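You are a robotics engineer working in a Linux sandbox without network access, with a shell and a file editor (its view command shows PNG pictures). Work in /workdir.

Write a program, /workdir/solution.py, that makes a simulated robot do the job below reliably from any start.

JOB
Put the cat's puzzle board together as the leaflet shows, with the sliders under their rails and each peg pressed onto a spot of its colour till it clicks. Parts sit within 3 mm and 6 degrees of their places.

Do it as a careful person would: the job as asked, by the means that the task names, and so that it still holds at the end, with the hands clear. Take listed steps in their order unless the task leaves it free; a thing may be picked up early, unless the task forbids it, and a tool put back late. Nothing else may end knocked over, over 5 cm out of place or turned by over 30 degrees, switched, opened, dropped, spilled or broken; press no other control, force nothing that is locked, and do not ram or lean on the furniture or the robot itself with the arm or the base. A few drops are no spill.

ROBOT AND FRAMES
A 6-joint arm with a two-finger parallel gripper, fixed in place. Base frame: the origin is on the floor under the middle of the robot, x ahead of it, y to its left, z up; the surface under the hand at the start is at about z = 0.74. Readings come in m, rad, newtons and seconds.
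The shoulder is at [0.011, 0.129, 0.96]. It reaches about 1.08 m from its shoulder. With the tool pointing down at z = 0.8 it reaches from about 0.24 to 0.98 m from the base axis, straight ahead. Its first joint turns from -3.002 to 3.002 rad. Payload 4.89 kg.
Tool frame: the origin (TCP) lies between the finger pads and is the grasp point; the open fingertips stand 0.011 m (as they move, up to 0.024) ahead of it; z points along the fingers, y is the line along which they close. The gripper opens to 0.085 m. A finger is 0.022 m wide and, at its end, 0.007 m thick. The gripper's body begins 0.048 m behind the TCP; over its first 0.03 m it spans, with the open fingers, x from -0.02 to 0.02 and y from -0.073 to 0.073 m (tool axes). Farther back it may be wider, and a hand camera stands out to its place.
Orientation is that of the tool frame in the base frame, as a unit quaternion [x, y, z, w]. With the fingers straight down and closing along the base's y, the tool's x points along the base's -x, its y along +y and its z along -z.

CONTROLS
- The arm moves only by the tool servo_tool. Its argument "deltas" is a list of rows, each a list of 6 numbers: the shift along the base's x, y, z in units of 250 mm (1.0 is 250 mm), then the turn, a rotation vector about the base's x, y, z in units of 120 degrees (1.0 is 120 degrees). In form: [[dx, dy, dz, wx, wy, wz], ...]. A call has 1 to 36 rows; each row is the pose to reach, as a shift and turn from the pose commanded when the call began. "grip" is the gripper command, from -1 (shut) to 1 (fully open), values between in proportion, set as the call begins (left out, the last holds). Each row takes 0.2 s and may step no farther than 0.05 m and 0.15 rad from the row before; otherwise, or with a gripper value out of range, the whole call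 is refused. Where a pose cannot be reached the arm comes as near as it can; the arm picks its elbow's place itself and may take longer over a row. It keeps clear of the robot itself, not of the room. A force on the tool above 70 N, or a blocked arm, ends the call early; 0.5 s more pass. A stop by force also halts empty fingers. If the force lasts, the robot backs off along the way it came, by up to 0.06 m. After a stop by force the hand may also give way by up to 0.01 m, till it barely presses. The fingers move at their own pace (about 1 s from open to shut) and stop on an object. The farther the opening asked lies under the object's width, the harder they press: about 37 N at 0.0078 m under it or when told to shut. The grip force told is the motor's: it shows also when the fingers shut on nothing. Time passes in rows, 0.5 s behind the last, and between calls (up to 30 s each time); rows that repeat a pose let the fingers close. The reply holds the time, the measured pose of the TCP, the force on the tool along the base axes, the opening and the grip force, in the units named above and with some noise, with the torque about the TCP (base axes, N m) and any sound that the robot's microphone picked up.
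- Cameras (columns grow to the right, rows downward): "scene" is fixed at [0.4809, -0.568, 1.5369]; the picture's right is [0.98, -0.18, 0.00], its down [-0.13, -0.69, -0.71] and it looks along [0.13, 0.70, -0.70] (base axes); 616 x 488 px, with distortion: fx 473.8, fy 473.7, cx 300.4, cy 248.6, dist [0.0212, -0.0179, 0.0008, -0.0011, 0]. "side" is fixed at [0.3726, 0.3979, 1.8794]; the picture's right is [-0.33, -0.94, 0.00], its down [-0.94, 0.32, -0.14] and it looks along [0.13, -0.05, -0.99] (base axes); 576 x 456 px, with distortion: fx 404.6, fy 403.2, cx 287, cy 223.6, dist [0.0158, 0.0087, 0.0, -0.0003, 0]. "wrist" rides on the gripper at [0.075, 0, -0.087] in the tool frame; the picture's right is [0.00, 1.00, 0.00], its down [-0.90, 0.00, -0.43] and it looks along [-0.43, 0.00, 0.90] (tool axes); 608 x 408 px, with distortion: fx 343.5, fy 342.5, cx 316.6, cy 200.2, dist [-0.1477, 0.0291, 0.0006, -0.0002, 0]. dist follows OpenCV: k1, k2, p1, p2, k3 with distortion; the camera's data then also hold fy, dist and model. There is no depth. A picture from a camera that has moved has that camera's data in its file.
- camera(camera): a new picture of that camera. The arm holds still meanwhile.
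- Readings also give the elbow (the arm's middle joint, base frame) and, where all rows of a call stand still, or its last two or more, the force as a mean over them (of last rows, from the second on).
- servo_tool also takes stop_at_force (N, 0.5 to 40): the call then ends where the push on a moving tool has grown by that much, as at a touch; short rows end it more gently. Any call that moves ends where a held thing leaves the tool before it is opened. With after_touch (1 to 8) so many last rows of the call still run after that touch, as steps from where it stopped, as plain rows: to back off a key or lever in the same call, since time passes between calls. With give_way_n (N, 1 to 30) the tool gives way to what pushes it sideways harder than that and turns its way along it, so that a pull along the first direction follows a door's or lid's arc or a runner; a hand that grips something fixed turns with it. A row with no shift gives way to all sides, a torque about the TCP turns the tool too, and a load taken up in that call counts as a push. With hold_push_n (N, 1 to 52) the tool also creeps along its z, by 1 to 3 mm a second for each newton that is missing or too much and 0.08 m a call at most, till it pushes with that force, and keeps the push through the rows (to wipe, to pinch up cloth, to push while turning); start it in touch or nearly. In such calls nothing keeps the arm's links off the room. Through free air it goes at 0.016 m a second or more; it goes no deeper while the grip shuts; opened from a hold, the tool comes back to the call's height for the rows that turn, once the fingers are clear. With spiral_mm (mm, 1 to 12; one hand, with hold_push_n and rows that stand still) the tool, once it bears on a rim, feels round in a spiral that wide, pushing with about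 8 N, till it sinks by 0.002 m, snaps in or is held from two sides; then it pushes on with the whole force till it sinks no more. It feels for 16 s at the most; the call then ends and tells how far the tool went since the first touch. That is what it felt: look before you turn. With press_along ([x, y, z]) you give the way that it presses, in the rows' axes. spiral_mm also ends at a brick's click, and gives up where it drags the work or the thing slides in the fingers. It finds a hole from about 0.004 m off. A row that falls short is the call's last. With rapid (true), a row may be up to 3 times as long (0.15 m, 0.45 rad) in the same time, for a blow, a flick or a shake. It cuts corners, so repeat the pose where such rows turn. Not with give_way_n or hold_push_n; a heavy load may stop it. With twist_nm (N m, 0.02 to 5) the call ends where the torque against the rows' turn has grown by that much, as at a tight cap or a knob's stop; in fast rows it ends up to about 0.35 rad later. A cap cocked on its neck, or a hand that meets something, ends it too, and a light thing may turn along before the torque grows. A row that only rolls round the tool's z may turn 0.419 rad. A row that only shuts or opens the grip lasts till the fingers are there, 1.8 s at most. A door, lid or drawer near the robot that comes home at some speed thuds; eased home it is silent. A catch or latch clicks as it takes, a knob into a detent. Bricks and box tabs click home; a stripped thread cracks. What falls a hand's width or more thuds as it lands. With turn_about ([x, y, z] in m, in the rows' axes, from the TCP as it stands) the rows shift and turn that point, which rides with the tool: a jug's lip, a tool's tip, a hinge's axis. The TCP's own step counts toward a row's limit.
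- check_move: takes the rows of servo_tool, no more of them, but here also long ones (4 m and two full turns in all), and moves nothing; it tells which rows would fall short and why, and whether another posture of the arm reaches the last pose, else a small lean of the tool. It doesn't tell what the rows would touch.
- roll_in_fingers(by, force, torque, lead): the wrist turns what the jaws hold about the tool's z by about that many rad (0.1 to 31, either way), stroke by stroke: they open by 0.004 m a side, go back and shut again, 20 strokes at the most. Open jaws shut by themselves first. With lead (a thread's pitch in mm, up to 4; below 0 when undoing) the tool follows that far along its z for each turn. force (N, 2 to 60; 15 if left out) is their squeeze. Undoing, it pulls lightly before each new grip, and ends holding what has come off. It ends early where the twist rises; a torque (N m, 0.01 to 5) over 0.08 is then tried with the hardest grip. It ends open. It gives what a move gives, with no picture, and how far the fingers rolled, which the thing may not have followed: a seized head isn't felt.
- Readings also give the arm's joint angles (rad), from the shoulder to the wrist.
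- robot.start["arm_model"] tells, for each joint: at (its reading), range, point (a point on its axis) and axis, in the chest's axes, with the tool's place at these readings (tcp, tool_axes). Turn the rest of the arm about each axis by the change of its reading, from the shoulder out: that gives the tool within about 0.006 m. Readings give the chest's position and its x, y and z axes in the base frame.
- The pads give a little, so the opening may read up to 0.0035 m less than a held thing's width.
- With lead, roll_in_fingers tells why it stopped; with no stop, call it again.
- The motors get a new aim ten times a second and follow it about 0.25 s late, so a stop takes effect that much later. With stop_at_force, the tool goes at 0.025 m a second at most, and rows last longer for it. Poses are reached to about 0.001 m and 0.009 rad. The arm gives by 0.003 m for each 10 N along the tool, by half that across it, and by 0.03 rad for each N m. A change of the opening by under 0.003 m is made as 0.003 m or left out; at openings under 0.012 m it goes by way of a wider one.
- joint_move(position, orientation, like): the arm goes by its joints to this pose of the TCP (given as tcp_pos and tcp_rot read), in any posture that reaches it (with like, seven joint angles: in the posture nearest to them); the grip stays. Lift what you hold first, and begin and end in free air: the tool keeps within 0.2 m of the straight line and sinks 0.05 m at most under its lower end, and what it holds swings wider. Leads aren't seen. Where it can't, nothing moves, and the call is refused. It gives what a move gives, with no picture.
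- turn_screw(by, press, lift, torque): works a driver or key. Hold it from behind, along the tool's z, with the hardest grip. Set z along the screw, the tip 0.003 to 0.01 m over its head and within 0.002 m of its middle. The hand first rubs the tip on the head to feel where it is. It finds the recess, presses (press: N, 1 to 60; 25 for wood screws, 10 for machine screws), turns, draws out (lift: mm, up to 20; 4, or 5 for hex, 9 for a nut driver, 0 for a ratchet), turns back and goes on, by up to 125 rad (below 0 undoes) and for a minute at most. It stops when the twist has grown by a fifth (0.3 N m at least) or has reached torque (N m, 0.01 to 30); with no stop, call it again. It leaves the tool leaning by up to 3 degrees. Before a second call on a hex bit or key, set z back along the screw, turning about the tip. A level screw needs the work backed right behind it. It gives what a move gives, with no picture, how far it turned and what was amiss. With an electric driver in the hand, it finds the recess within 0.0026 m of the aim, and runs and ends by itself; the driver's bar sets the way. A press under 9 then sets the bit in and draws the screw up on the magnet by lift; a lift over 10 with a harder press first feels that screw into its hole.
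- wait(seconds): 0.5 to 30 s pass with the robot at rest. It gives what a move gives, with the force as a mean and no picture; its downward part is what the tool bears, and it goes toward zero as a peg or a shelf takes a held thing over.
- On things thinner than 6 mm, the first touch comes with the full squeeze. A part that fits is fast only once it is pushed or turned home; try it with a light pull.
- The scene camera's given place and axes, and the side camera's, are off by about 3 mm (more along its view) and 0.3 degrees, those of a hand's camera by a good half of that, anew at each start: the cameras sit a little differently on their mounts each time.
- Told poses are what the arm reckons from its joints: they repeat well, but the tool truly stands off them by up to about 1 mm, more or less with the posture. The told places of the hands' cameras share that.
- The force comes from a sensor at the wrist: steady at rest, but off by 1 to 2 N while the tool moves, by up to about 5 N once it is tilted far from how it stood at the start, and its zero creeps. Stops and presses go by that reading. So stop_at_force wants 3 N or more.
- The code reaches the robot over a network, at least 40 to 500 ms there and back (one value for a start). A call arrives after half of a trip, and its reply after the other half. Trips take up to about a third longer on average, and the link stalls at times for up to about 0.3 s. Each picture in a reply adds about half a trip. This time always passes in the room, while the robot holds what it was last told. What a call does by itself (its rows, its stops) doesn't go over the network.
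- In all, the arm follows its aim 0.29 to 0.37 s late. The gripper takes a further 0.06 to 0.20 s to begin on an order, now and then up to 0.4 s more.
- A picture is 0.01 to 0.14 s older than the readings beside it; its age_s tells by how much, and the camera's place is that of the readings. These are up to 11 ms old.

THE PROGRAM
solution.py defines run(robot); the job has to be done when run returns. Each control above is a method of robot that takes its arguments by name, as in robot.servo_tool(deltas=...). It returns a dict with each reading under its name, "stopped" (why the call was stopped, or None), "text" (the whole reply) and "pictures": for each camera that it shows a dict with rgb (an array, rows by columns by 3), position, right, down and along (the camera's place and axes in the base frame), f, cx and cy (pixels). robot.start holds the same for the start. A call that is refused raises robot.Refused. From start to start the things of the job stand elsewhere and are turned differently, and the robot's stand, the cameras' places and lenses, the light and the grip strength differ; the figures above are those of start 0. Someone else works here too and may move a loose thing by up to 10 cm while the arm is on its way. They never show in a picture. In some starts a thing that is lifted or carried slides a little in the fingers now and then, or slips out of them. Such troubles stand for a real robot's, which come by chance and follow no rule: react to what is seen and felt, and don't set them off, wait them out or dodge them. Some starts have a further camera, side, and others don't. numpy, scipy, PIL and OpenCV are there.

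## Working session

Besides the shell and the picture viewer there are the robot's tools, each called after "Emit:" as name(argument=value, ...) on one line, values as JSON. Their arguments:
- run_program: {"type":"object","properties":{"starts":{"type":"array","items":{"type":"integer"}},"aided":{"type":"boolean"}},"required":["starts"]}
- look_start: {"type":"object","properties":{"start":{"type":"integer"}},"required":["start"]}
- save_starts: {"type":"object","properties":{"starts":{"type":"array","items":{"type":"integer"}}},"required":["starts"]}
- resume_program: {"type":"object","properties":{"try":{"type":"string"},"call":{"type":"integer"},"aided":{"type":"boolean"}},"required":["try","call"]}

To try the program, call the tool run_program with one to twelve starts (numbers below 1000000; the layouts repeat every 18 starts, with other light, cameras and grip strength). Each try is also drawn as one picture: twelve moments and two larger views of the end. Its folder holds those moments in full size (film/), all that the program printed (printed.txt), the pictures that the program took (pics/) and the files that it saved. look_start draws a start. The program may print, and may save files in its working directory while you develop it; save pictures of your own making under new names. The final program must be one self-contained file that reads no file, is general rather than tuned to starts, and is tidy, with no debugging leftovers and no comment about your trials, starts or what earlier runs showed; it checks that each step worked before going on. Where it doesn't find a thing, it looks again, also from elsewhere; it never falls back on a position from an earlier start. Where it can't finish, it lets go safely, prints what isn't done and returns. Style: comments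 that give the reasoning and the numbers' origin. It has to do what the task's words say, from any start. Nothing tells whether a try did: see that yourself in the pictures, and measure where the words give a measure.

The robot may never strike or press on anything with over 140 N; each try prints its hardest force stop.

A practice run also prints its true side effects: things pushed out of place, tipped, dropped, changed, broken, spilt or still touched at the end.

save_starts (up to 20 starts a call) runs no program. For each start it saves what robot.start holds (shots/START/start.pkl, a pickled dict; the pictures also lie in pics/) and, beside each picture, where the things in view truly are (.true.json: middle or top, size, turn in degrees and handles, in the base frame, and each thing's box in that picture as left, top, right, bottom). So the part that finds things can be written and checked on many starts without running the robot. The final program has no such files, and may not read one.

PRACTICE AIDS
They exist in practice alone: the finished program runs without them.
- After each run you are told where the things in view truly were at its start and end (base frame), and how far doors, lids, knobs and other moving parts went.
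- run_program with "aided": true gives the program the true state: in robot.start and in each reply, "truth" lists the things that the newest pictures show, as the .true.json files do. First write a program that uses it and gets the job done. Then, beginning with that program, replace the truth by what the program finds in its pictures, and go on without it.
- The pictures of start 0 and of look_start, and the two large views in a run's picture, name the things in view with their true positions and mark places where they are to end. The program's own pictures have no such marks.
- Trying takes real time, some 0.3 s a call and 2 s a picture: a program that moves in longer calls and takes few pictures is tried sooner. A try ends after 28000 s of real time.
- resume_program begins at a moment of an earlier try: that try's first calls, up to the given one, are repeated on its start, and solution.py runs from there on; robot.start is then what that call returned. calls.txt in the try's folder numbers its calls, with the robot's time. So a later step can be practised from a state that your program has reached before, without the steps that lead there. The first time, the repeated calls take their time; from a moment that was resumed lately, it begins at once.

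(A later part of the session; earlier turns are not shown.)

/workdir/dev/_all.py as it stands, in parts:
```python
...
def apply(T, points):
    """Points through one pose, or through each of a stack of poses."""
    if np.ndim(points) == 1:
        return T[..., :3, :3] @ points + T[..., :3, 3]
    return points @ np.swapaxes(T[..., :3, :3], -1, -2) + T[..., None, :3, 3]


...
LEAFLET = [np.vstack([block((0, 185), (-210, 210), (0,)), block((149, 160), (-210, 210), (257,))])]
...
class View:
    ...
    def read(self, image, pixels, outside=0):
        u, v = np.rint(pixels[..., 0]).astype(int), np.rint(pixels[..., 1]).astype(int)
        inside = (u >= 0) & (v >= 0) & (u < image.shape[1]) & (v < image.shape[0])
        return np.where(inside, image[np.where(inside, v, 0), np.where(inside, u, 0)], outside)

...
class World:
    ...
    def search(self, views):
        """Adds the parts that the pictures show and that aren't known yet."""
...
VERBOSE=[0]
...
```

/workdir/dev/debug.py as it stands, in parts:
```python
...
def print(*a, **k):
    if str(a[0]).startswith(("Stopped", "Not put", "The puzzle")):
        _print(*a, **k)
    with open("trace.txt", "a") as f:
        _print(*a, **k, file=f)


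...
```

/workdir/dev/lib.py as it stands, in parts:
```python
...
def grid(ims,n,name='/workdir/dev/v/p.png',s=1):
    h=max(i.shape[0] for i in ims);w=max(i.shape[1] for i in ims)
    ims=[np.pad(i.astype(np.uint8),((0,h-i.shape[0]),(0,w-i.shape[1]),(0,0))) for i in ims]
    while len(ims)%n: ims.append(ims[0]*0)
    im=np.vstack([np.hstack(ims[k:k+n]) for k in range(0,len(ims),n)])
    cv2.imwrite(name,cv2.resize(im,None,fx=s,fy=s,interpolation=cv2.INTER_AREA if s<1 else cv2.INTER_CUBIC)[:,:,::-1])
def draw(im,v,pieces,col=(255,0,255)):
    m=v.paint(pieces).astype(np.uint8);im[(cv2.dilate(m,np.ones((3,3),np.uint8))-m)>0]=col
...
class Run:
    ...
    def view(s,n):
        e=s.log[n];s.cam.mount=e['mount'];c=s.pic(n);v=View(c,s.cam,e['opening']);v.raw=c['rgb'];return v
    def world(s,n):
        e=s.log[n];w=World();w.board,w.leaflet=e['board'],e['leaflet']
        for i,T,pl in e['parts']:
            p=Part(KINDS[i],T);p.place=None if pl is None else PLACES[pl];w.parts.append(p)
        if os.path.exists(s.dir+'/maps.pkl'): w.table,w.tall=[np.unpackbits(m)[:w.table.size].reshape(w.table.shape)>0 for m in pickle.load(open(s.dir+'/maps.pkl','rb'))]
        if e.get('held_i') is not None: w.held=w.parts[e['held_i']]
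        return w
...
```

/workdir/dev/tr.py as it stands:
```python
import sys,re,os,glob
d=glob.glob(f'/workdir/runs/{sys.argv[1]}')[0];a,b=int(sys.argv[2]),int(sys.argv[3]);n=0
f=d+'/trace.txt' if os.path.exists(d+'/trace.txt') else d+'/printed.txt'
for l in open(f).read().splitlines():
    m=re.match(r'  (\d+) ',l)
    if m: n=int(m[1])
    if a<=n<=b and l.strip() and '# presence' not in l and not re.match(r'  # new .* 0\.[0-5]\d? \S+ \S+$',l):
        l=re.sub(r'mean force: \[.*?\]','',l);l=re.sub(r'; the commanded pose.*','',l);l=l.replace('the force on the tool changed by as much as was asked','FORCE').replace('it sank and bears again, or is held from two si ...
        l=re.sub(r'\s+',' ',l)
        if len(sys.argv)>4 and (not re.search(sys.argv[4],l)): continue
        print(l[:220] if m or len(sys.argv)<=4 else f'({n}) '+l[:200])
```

View /workdir/runs/015_start27/film.png

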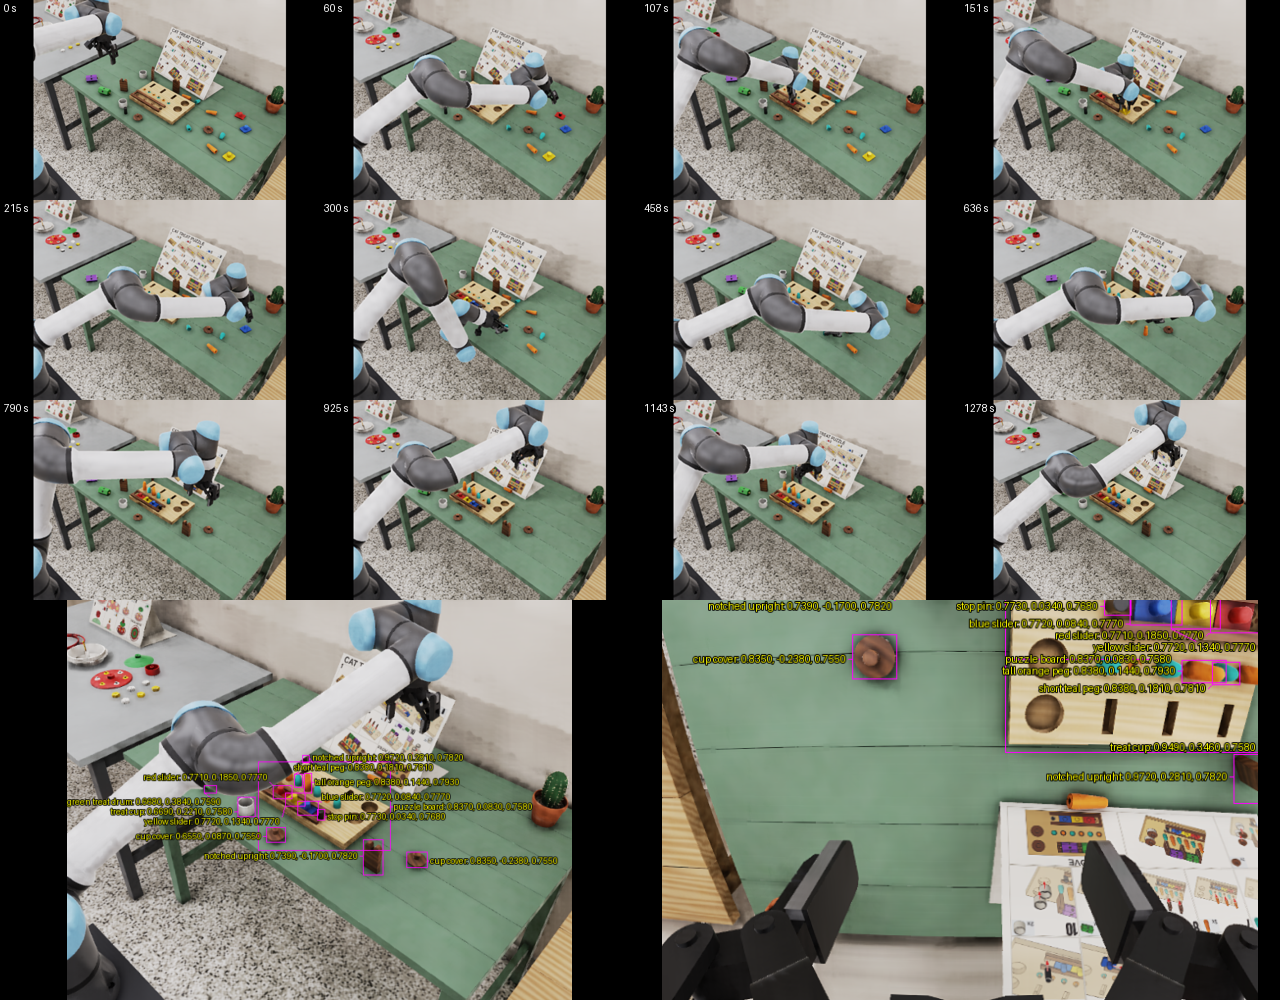

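```bash
cd /workdir; python dev/tr.py 015_start27 262 392 '==|Setb|new|gone|left the|# pick' | cut -c1-200; ls runs/015_start27 runs/015_start27/film; grep -n '^  28[5-7] ' runs/015_start28/trace.txt; sed -n '284,289p' runs/015_start28/calls.txt | cut -c1-400
```

```text
(263) == teal peg t=460.4 call 263 cost 0.3 w 22 tilt 0>0 last True at [ 738. -170. 740.]
(267)  # pick teal peg d=[-2. 2.1 0. ] r=[0. 0. 0.]
(287) == orange peg t=495.7 call 287 cost 6.6 w 59 tilt 22>5 last False at [968. -20. 752.]
(290)  # pick orange peg d=[-1. -0.2 -0. ] r=[ 0. -0. -0.]
 295 t=510.8 rows 2 p=[958.4 7.6 819.5] F=[-0.1, 0.6, 0.3] o=19.6/1.1 row 2: the held thing left the tool
(295) Setback: row 2: the held thing left the tool
(308)  # gone stop pin at [952.8 32.8 749. ] tilt 90 0.99
(308)  # new orange peg at [1010.2 -9.8 751.8] tilt 94 0.99 0.98 1.0
(308) == orange peg t=533.1 call 308 cost 3.1 w 22 tilt 44>50 last False at [ 964. -201. 752.]
(311)  # pick orange peg d=[-0.2 0.2 -0. ] r=[ 0. -0. -0.1]
(323) == orange peg t=564.9 call 323 cost 0.1 w 21 tilt 0>0 last True at [ 738. -170. 740.]
(327)  # pick orange peg d=[-0.1 -0.8 -0. ] r=[0. 0. 0.]
(347) == orange peg t=604.0 call 347 cost 3.1 w 22 tilt 44>50 last False at [ 738. -348. 752.]
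(350)  # pick orange peg d=[ 0.5 1.4 -0. ] r=[-0. -0. -0.2]
(362) == orange peg t=634.4 call 362 cost 0.1 w 21 tilt 0>0 last True at [ 738. -170. 740.]
(366)  # pick orange peg d=[-1.3 -0.1 0. ] r=[ 0. 0. -0.]
(386) == upright t=670.4 call 386 cost 0.1 w 44 tilt 10>10 last False at [972. 91. 740.]
(388)  # pick upright d=[-0.5 -0.2 -0. ] r=[0. 0. 0.4]
runs/015_start27:
calls.txt
film
film.png
log.pkl
maps.pkl
pics
printed.txt
solution.py
trace.txt

runs/015_start27/film:
00_0s.png
01_60s.png
02_107s.png
03_151s.png
04_215s.png
05_300s.png
06_458s.png
07_636s.png
08_790s.png
09_925s.png
10_1143s.png
11_1278s.png
485:  285 t=496.6 rows 2  p=[ 626.7 -473.6  804.5] F=[0.7, 0.6, 0.2] o=21.7/43.2 
486:  286 t=498.3 rows 13  p=[ 695.6 -296.6  829.4] F=[0.2, 0.3, 0.3] o=0.0/34.1 heard: thud | stopped in row 6: the held thing left the tool; the commanded pose is now the measured one
488:  287 t=500.0 rows 5  p=[ 695.4 -296.7  929.6] F=[0.3, 0.8, 0.2] o=0.0/34.5 heard: thud
284 495.4 s servo_tool
285 496.6 s servo_tool
286 498.3 s servo_tool
287 500.0 s servo_tool
288 502.9 s servo_tool
289 503.0 s camera
```

```bash
cd /workdir; python - <<'E'
import glob,re,collections
C=collections.defaultdict(list)
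for d in sorted(glob.glob('/workdir/runs/009_start*')+glob.glob('/workdir/runs/010_start*')+glob.glob('/workdir/runs/015_start*')):
    L=open(d+'/trace.txt').read().split('\n==')
    for blk in L[1:]:
        h=blk.split('\n')[0]
        m=re.match(r' (.*) t=.* call (\d+) cost (\S+) w (\d+) tilt (\d+)>(\d+) last (\w+) at \[(.*)\]',h)
        sb=re.search(r'Setback: (.*)',blk)
        z=float(m[8].split()[2])
        out='ok' if not sb else 'left' if 'left the tool' in sb[1] or 'slipped' in sb[1] else 'miss' if "didn't get" in sb[1] else 'other'
        key=(m[1].split()[-1] if 'peg' not in m[1] else m[1], 'lying' if 745<z<757 else 'up', int(m[4]) if 'peg' not in m[1] or int(m[4])>23 else 22)
        C[key].append(out)
        if 'peg' in m[1] and int(m[4])>23: print(d[-11:],m[2],m[1],'w',m[4],'tilt',m[5],m[6],m[8],out,re.findall(r"'grip': -1.0\} .*F=(\[.*?\]) o=(\S+)",blk)[:1])
for k in sorted(C): print(k,dict(collections.Counter(C[k])))
E
cd dev; cat > t12.py <<'E'
from lib import *
R=Run('015_start27');VERBOSE[0]=1
ns=[n for n in sorted(R.log) if 415<n<437];print(ns)
w=R.world(ns[-1]);print(w.leaflet[:3,3],np.degrees(np.arctan2(w.leaflet[1,0],w.leaflet[0,0])))
vs=[R.view(n) for n in ns]
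ims=[]
for v in vs:
    im=v.raw.copy();draw(im,v,[apply(w.leaflet,LEAFLET[0])]);ims.append(im)
grid(ims[:9],3,s=0.7)
w.search(vs[:3]);print('--');w.search(vs[3:])
E
python t12.py
```

```text
009_start11 301 orange peg w 58 tilt 16 0 1011.   10.  752. ok [('[-0.7, 0.2, 0.3]', '58.0/35.9')]
/009_start4 165 teal peg w 33 tilt 44 40  891. -652.  753. ok [('[-0.2, 1.3, 2.5]', '24.8/38.0')]
010_start11 325 orange peg w 59 tilt 12 5 1015.   11.  752. ok [('[-0.6, 0.3, 0.3]', '58.0/36.2')]
/010_start3 362 orange peg w 59 tilt 33 5  957. -478.  752. ok [('[-0.5, -0.1, -2.5]', '58.4/35.2')]
/010_start9 378 orange peg w 59 tilt 22 5 970. -21. 752. ok [('[0.1, -0.8, 1.3]', '58.5/43.6')]
015_start22 164 teal peg w 33 tilt 40 40  889. -654.  753. ok [('[-0.4, -1.5, 4.1]', '25.6/45.6')]
015_start27 287 orange peg w 59 tilt 22 5 968. -20. 752. left [('[0.0, -0.9, 2.8]', '57.6/39.2')]
015_start27 399 orange peg w 59 tilt 37 5 1010.  -10.  752. miss [('[-4.2, -4.3, 11.7]', '0.0/8.1')]
015_start32 345 orange peg w 29 tilt 29 30 999. -57. 752. ok [('[-1.0, 0.0, -0.6]', '22.1/41.0')]
('cover', 'up', 19) {'ok': 69, 'left': 2}
('cup', 'up', 46) {'other': 1, 'ok': 65, 'left': 2, 'miss': 1}
('drum', 'up', 44) {'ok': 66, 'other': 1, 'left': 1}
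('drum', 'up', 79) {'ok': 5}
('orange peg', 'lying', 22) {'ok': 140, 'left': 8, 'other': 13, 'miss': 1}
('orange peg', 'lying', 29) {'ok': 1}
('orange peg', 'lying', 58) {'ok': 1}
('orange peg', 'lying', 59) {'ok': 3, 'left': 1, 'miss': 1}
('orange peg', 'up', 22) {'ok': 100, 'other': 13}
('pin', 'up', 18) {'ok': 35, 'left': 1}
('slider', 'up', 19) {'ok': 114, 'miss': 10, 'other': 8}
('teal peg', 'lying', 22) {'ok': 182, 'miss': 2, 'other': 3, 'left': 2}
('teal peg', 'lying', 33) {'ok': 2}
('teal peg', 'up', 22) {'ok': 107, 'left': 3, 'other': 22}
('upright', 'up', 14) {'ok': 93, 'other': 3, 'left': 1}
('upright', 'up', 44) {'ok': 13, 'miss': 1}
[416, 418, 420, 422, 425, 427, 429, 431, 433, 435]
[1.026 0.126 0.74 ] -4.0
  # new cup at [580.256  79.383 763.   ] tilt 90 0.3 0.99 1.0
  # new cup at [581.721 362.66  763.   ] tilt 90 0.2 0.91 0.0
  # new stop pin at [848.805 424.408 749.   ] tilt 90 0.33 0.73 0.0
  # new stop pin at [670.612 376.163 749.   ] tilt 90 0.2 0.8 0.0
--
```

View /workdir/dev/v/p.png

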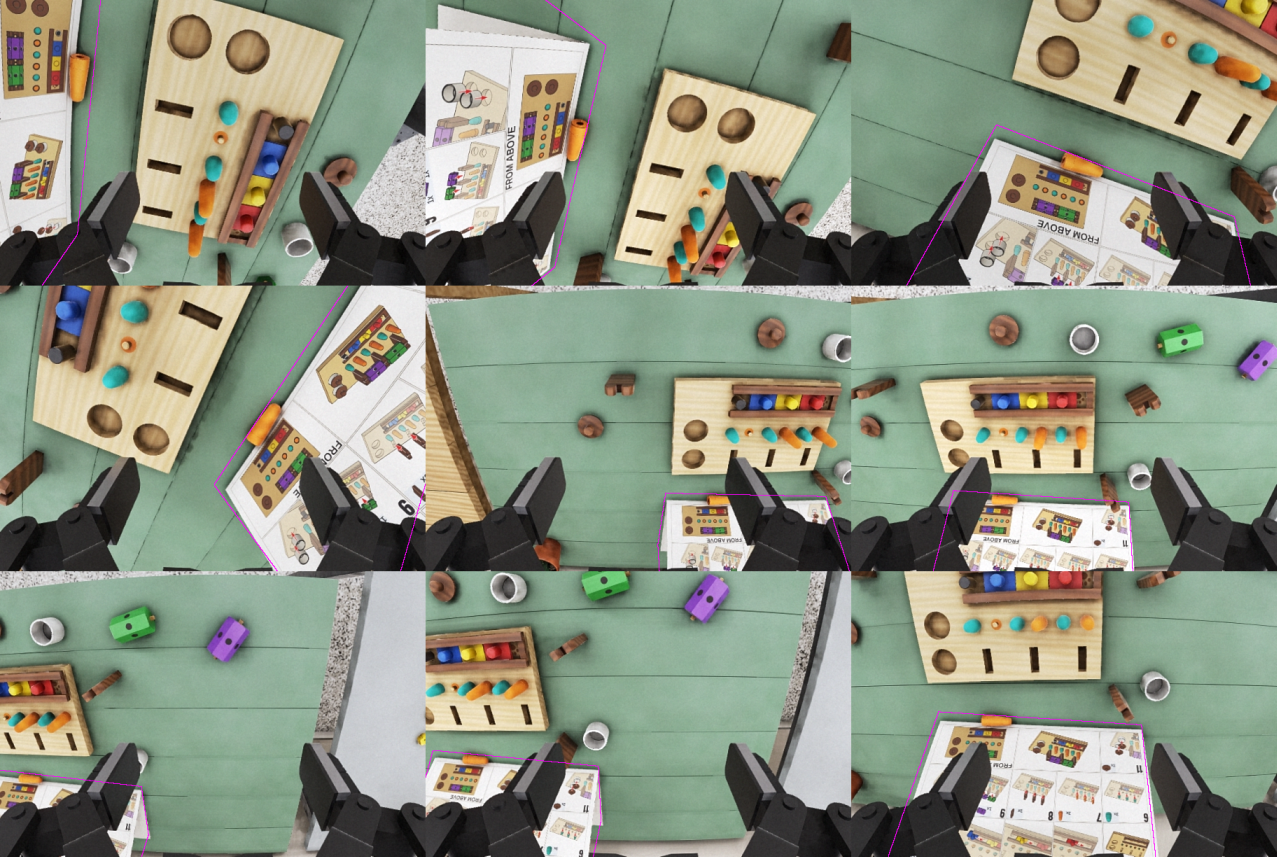

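```bash
cd /workdir/dev; wc -l src/*.py; cat src/a_geometry.py src/b_shapes.py
```

```text
   79 src/a_geometry.py
  263 src/b_shapes.py
  295 src/c_vision.py
  358 src/d_world.py
  183 src/e_arm.py
  170 src/f_plan.py
  424 src/g_job.py
 1772 total
from collections import Counter, namedtuple
from functools import lru_cache
from itertools import product

import cv2
import numpy as np
from scipy.ndimage import distance_transform_edt, label, maximum_filter1d
from scipy.optimize import least_squares
from scipy.spatial import ConvexHull
from scipy.spatial.transform import Rotation

MM = 0.001
DEG = np.pi / 180
EX, EY, EZ = np.eye(3)
TABLE = 0.74  # height of the table top, given with the task


class Trouble(Exception):
    """A step did not work out; the caller looks again and decides anew."""


# ---------------------------------------------------------------- poses

def unit(v):
    v = np.asarray(v, float)
    return v / np.maximum(np.linalg.norm(v, axis=-1, keepdims=True), 1e-12)


def turn(vector):
    return Rotation.from_rotvec(vector).as_matrix()


def pose(place=(0, 0, 0), axes=np.eye(3)):
    T = np.eye(4)
    T[:3, :3], T[:3, 3] = axes, place
    return T


def inverse(T):
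    return pose(-T[:3, :3].T @ T[:3, 3], T[:3, :3].T)


def apply(T, points):
    """Points through one pose, or through each of a stack of poses."""
    if np.ndim(points) == 1:
        return T[..., :3, :3] @ points + T[..., :3, 3]
    return points @ np.swapaxes(T[..., :3, :3], -1, -2) + T[..., None, :3, 3]


def shifted(T, by):
    T = T.copy()
    T[..., :3, 3] += by
    return T


def turned(T, vector, about):
    R = turn(vector)
    return pose(about - R @ about, R) @ T


def turn_between(A, B):
    """Rotation vector, in base axes, that takes pose A's axes to pose B's."""
    return Rotation.from_matrix(B[:3, :3] @ A[:3, :3].T).as_rotvec()


def swing_to(a, b):
    """Rotation vector of the shortest turn from direction a to direction b."""
    axis = np.cross(a, b)
    if np.linalg.norm(axis) < 1e-9:
        axis = np.cross(a, EX if abs(a[0]) < 0.9 else EY)
    return unit(axis) * np.arccos(np.clip(a @ b, -1, 1))


def blend(A, B, share):
    return pose(A[:3, 3] + share * (B[:3, 3] - A[:3, 3]), turn(share * turn_between(A, B)) @ A[:3, :3])


def heading(angle):
    return np.array([np.cos(angle), np.sin(angle), 0.0])


# ---------------------------------------------------------------- colours
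# Colours are told apart by log(red / green) and log(blue / green), counted from the table's own
# green, which takes out the camera's colour cast. Each runs from a pale to a deep end; the ends
# were read off hand-camera pictures. Neutral ones are split by brightness afterwards.

(UNSEEN, BENCH, WOOD, BROWN, WHITE, GREY, BLACK, CLAY,
 RED, YELLOW, BLUE, TEAL, ORANGE, GREEN, PURPLE) = range(15)
HUES = {
    BENCH: ((0.04, 0.03), (-0.20, 0.0)), WHITE: ((0.17, 0.12), (0.26, 0.24)),
    WOOD: ((0.26, 0.0), (0.48, -0.33)), BROWN: ((0.40, 0.10), (0.70, -0.24)),
    CLAY: ((0.88, -0.27), (1.05, -0.40)), RED: ((1.05, 0.14), (2.0, 0.05)),
    YELLOW: ((0.28, -0.75), (0.45, -2.5)), ORANGE: ((0.58, -0.70), (0.90, -0.95)),
    BLUE: ((-0.18, 0.50), (-0.70, 1.05)), TEAL: ((-0.75, 0.11), (-1.5, 0.13)),
    GREEN: ((-0.28, -0.25), (-0.90, -0.85)), PURPLE: ((0.52, 0.56), (1.0, 1.3))}
HUE_SPAN, HUE_STEP = 2.5, 0.01


def hue_chart():
    """The nearest colour for each cell of a grid over the two log ratios."""
    steps = np.arange(-HUE_SPAN, HUE_SPAN, HUE_STEP) + HUE_STEP / 2
    grid = np.stack(np.meshgrid(steps, steps, indexing="ij"), -1)
    distances = []
    for pale, deep in np.array(list(HUES.values())):
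        share = np.clip((grid - pale) @ (deep - pale) / np.sum((deep - pale) ** 2), 0, 1)
        distances.append(np.linalg.norm(grid - pale - share[..., None] * (deep - pale), axis=-1))
    return np.array(list(HUES), np.uint8)[np.argmin(distances, 0)]


HUE_CHART = hue_chart()


# ---------------------------------------------------------------- shapes
# All sizes are in mm and were measured in close-ups by the hand camera. A shape is a union of
# convex pieces, each given by its corners; a part's origin is the middle of its foot, z is up.

def lathe(*profile, sides=32):
    """Round piece from (radius, height) pairs."""
    a = np.arange(sides) * 2 * np.pi / sides
    return np.vstack([np.c_[r * np.cos(a), r * np.sin(a), np.full(sides, z)] for r, z in profile]) * MM


def block(xs, ys, zs):
    return np.array([(x, y, z) for x in xs for y in ys for z in zs], float) * MM


def slab(xs, outline):
    """Piece that has the same (y, z) outline at both x."""
    return np.array([(x, y, z) for x in xs for y, z in outline], float) * MM


def skin(pieces, gap):
    """Points on the faces of convex pieces, about `gap` apart."""
    points = []
    for piece in pieces:
        for a, b, c in piece[ConvexHull(piece).simplices]:
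            n = int(max(np.linalg.norm(b - a), np.linalg.norm(c - a), np.linalg.norm(c - b)) / gap * 1.5) + 1
            i, j = np.triu_indices(n + 1)
            points.append(a + np.outer(i / n, b - a) + np.outer((n - j) / n, c - a))
    points = np.vstack(points)
    return points[np.unique(np.round(points / gap), axis=0, return_index=True)[1]]


def walls(pieces):
    """Per piece the planes (normal, offset) of its faces."""
    planes = [ConvexHull(piece).equations for piece in pieces]
    return [p[np.unique(np.round(p, 4), axis=0, return_index=True)[1]] for p in planes]


def distance_to(planes, points):
    """Distance of each point from a shape, below 0 inside; it errs on the short side at corners."""
    return np.min([(points @ p[:, :3].T + p[:, 3]).max(-1) for p in planes], 0)


class Kind:
    """What is known of one sort of part.

    rests: turns (axis, degrees) from upright to each way it can lie on a flat top, upright first.
    holds: where the jaws can take it, as a height on its axis and the line along which they close.
    flips: turns about its middle that leave it looking the same; round parts also spin about z.
    squat: whether it falls back on its foot when let go at a slant of 40 degrees.
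    """

    def __init__(self, name, colours, pieces, rests, holds, flips=(), spins=False, squat=False):
        self.name, self.colours, self.pieces, self.holds = name, colours, pieces, holds
        self.spins, self.squat = spins, squat
        self.corners = np.vstack(pieces)
        self.height = self.corners[:, 2].max()
        self.middle = EZ * self.height / 2
        self.radius = np.linalg.norm(self.corners - self.middle, axis=1).max()
        self.skin = skin(pieces, 2 * MM)
        self.planes = walls(pieces)
        self.rests = [turn(axis * angle * DEG) for axis, angle in [(EZ, 0), *rests]]
        self.alike = np.array([turned(pose(axes=turn(EZ * spin * DEG)), flip, self.middle)
                               for flip in [np.zeros(3), *flips] for spin in range(0, 360 if spins else 1, 15)])
        # Probes lie a little inside the skin, so that they show the part's colour from any side.
        # Those of the crown lie on what faces up, where the board's colour isn't reflected.
        spread, top = (points[np.linspace(0, len(points) - 1, 48).astype(int)] for points in
                       (self.skin, self.skin[distance_to(self.planes, self.skin + EZ * 3 * MM) > 1.5 * MM]))
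        self.probes = spread + 2 * MM * unit(self.skin.mean(0) - spread)
        self.crown = top + 2 * MM * unit(top.mean(0) - top)
        self.own = np.isin(np.arange(PURPLE + 1), colours)

    def headings(self, axes, degrees):
        """These axes, turned about the vertical in steps, as far as that makes a difference."""
        if self.spins and abs(axes[2, 2]) > 0.99:
            return [axes]
        return [turn(EZ * angle * DEG) @ axes for angle in range(0, 360, degrees)]

    def is_flat(self, T):
        """Whether this pose is one in which it lies on a flat top, as against leaning on something."""
        return np.max((T @ self.alike)[:, 2, :3] @ np.array(self.rests)[:, 2].T) > np.cos(1.5 * DEG)

    def lying(self, axes, spot):
        """Pose with these axes, the middle over the spot and the lowest corner level with it."""
        T = pose(spot - axes @ self.middle, axes)
        T[2, 3] = spot[2] - (self.corners @ axes[2]).min()
        return T


def slider(colour_name, colour):
    plate = np.vstack([block((-25, 25), (-16, 16), (0, 5.5)), block((-21, 21), (-20, 20), (0, 5.5))])
    holds = [(19, heading(angle * DEG)) for angle in range(0, 180, 15)] + [(3, EX), (3, EY)]
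    return Kind(colour_name + " slider", [colour], [plate, lathe((9.6, 5), (9.6, 22.5), (7.5, 25.6))],
                [(EX, 120), (EY, 129), (EX, 180)], holds, flips=[EZ * np.pi], squat=True)


def peg(name, colour, height, lean, holds):
    shape = lathe((11, 0), (11, 12), (8, height - 5), (6.1, height - 2), (3, height), sides=24)
    # Where a lying peg is hard to get at, the jaws may also close on it askew, or on its two ends.
    lying = turn(EY * lean * DEG)
    askew = [(11, heading(angle * DEG) @ lying) for angle in (42, 55, 70, 110, 125, 138)] + [(height / 2, lying[0])]
    return Kind(name, [colour], [shape], [(EY, lean), (EX, 180)], [(z, EY) for z in holds] + askew, spins=True)


def drum(colour_name, colour):
    pieces = [lathe((19.2, -32.9), (22, -31.3), (22, 31.3), (19.2, 32.9), sides=6),
              lathe((3.3, -39.4), (3.3, 39.4), sides=8)]
    flips = [(Rotation.from_rotvec(EX * k * 60 * DEG) * Rotation.from_rotvec(EZ * j * np.pi)).as_rotvec()
             for k in range(6) for j in range(2)]
    return Kind(colour_name + " drum", [colour], [p[:, [2, 0, 1]] + EZ * 19.05 * MM for p in pieces], [],
                [(19, EY), (19, EX)], flips[1:])


HORN = np.array([(4.7, 70), (4.7, 79), (8.2, 85), (15, 85), (21.8, 75.5), (21.8, 70)])
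SLIDERS = [slider("red", RED), slider("yellow", YELLOW), slider("blue", BLUE)]
PIN = Kind("stop pin", [BLACK, GREY], [lathe((8.2, 0), (9, 1.2), (9, 40.8), (7.8, 42))], [(EY, 90)],
           [(36, EY), (28, EY), (21, EY)], flips=[EX * np.pi], spins=True)
PEGS = [peg("teal peg", TEAL, 34, 100, (11.5, 14)), peg("orange peg", ORANGE, 58, 94, (14, 22))]
UPRIGHT = Kind("upright", [BROWN], [block((-6.9, 6.9), (-21.8, 21.8), (0, 70)), slab((-6.9, 6.9), HORN),
                                    slab((-6.9, 6.9), HORN * (-1, 1))], [(EY, 90), (EX, 90)],
               list(product((62, 45), (EX, EY))), flips=[EZ * np.pi])
DRUMS = [drum("purple", PURPLE), drum("green", GREEN)]
CUP = Kind("cup", [WHITE, GREY], [lathe((22, 0), (23, 1.5), (23, 36))], [(EY, 90), (EX, 180)],
           [(28, EY), (18, EY)], spins=True)
COVER = Kind("cover", [BROWN], [lathe((19, 0), (19, 6)), lathe((25, 6), (25, 9.6)),
                                lathe((9.6, 9), (9.6, 26.7), (7.3, 29.8))], [(EY, 130), (EX, 180)],
             [(22, EY), (8, EY)], spins=True, squat=True)
KINDS = [*SLIDERS, PIN, *PEGS, UPRIGHT, *DRUMS, CUP, COVER]

# The board's origin is the middle of its underside; x runs towards the cup wells and y towards
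# the slots for the uprights.
BOARD_TOP = 24
HOLE_DEPTH = 17  # of the slots, the wells and the pin's hole
TRACK_Y, MOUTH_X, PIN_X = -64, 60, 48
STUDS = [(-135 + 37 * i, 2) for i in range(6)]  # orange spots at even i, teal ones at odd i
STUD_HEIGHT = 9
SLOTS = [(-128 + 82 * i, 64) for i in range(3)]
WELLS = [(118, 62), (118, -2)]
RAILS = [block((-156, MOUTH_X), ys, (BOARD_TOP, 35)) for ys in ((-94, -79), (-49, -34))]
BOARD = [block((-160, 160), (-100, 100), (0, BOARD_TOP)), *RAILS, block((-156, -144), (-79, -49), (BOARD_TOP, 32)),
         *[block((x - 3, x + 3), (y - 3, y + 3), (BOARD_TOP, BOARD_TOP + STUD_HEIGHT)) for x, y in STUDS]]
BOARD_SKIN, BOARD_PLANES = skin(BOARD, 2.5 * MM), walls(BOARD)
RINGS = [*[(well, 23.6) for well in WELLS], ((PIN_X, TRACK_Y), 9.2), *[(stud, 8.75) for stud in STUDS]]  # holes, spots
# What on the board could be taken for a part: the coloured spots, and the dark rails and holes.
SPOTS = [lathe((radius, BOARD_TOP)) + np.r_[centre, 0] * MM for centre, radius in RINGS]
MARKS = [*BOARD[1:], *SPOTS, *[block((x - 7, x + 7), (y - 22, y + 22), (BOARD_TOP,)) for x, y in SLOTS]]


class Place:
    """Where a part belongs. `way` is the shift (mm) from there back to where it enters its hole or track."""

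    def __init__(self, kind, x, y, z, way):
        self.kind, self.pose, self.way = kind, pose(np.array([x, y, BOARD_TOP + z]) * MM), np.array(way) * MM


# The leaflet's steps 2 to 11, in their order. Its view from above has the sliders side by side in
# the middle of their track, and the purple drum nearer to the cups.
PLACES = [*[Place(kind, -103.2 + 50.5 * i, TRACK_Y, 0, (193 - 50.5 * i, 0, 0)) for i, kind in enumerate(SLIDERS)],
          Place(PIN, PIN_X, TRACK_Y, -HOLE_DEPTH, (0, 0, HOLE_DEPTH)),
          *[Place(PEGS[1 - i % 2], *STUDS[i], 0, (0, 0, STUD_HEIGHT)) for i in (1, 3, 5, 0, 2, 4)],
          *[Place(UPRIGHT, *slot, -HOLE_DEPTH, (0, 0, HOLE_DEPTH)) for slot in SLOTS],
          *[Place(kind, SLOTS[1 - i][0] + 41, SLOTS[0][1], 37, (0, 0, 35)) for i, kind in enumerate(DRUMS)],
          *[Place(CUP, *well, -HOLE_DEPTH, (0, 0, HOLE_DEPTH)) for well in WELLS],
          *[Place(COVER, *well, 13, (0, 0, 6)) for well in WELLS]]


def board_edges():
    """Points on the edges in the board's top face, and the ways from the pale wood across them."""
    points, ways = [], []

    def line(a, b, way):
        for p in np.linspace(a, b, int(np.linalg.norm(np.subtract(a, b)) / 4) + 2):
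            points.append(p)
            ways.append(way)

    line((-156, 100.1), (156, 100.1), (0, 1))
    line((66, -100.1), (156, -100.1), (0, -1))
    line((160.1, -96), (160.1, 96), (1, 0))
    line((-160.1, -26), (-160.1, 96), (-1, 0))
    for x, y in SLOTS:
        for s in (-1, 1):
            line((x - 4.5, y + 22.2 * s), (x + 4.5, y + 22.2 * s), (0, -s))
            line((x + 7.1 * s, y - 19), (x + 7.1 * s, y + 19), (-s, 0))
    for centre, radius in RINGS:
        for a in np.linspace(0, 2 * np.pi, int(radius * 1.7), endpoint=False):
            points.append(centre + radius * heading(a)[:2])
            ways.append(-heading(a)[:2])
    return np.c_[points, np.full(len(points), BOARD_TOP)] * MM, np.c_[ways, np.zeros(len(ways))]


BOARD_EDGES, BOARD_EDGE_WAYS = board_edges()
BOARD_RIM = np.any(np.abs(BOARD_EDGES[:, :2]) > np.array([160, 100]) * MM, 1)

# The leaflet is an A3 card that leans back by 30 degrees on a stand; its origin is the middle of
# its lower edge, and x points to its back.
LEAFLET = [np.vstack([block((0, 185), (-210, 210), (0,)), block((149, 160), (-210, 210), (257,))])]
LEAFLET_SKIN, LEAFLET_PLANES = skin(LEAFLET, 5 * MM), walls(LEAFLET)


# ---------------------------------------------------------------- the hand

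OPEN = 0.085
LENS = np.array([0.075, 0, -0.0868])  # the hand camera in the tool frame, given with the task
LENS_AXES = Rotation.from_matrix(np.array([[0, 1, 0], [-0.9025, 0, -0.4308], [-0.4308, 0, 0.9025]]).T).as_matrix()


def tip_lead(opening):
    """How far the fingertips stand ahead of the TCP: they swing on links 57.5 mm long, which
    gives the task's 11 mm when open and 24 mm when shut."""
    return np.sqrt(0.0575 ** 2 - (opening / 2 - 0.0057) ** 2) - 0.033


@lru_cache(None)
def hand_shape(opening_mm):
    """Convex pieces of the hand in the tool frame (fingers first), and their planes."""
    h, tip = opening_mm / 2, tip_lead(opening_mm * MM) / MM
    finger = [block((-11, 11), (h, h + 7.5), (tip - 38, tip)),
              slab((-13, 13), [(h + 2, tip - 8), (h + 10.5, tip - 8), (h + 30, tip - 47), (h + 30, tip - 57),
                               (h + 2, tip - 52)]),
              slab((-19.5, 19.5), [(h + 3, tip - 39), (h + 13, tip - 41), (20, -82), (7, -76)]),
              slab((-12, 12), [(h + 31, tip - 46), (h + 20, tip - 50), (25, -85), (68, -93), (67, -60)])]
    body = [block((-30, 30), (-38, 38), (-90, -64)), lathe((42, -300), (42, -84), sides=8),
            block((-15, 15), (-15, 15), (-28, 2)) @ LENS_AXES.T + LENS,
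            np.vstack([block((72, 84), (-6, 6), (-112, -100)), block((35,), (-6, 6), (-140, -125))]),
            block((-60, -35), (-22, 22), (-132, -88))]
    pieces = [p * (1, side, 1) for p in finger for side in (1, -1)] + body
    return pieces, walls(pieces)


def hand(opening):
    return hand_shape(int(round(np.clip(opening, 0, OPEN) / MM)))
```

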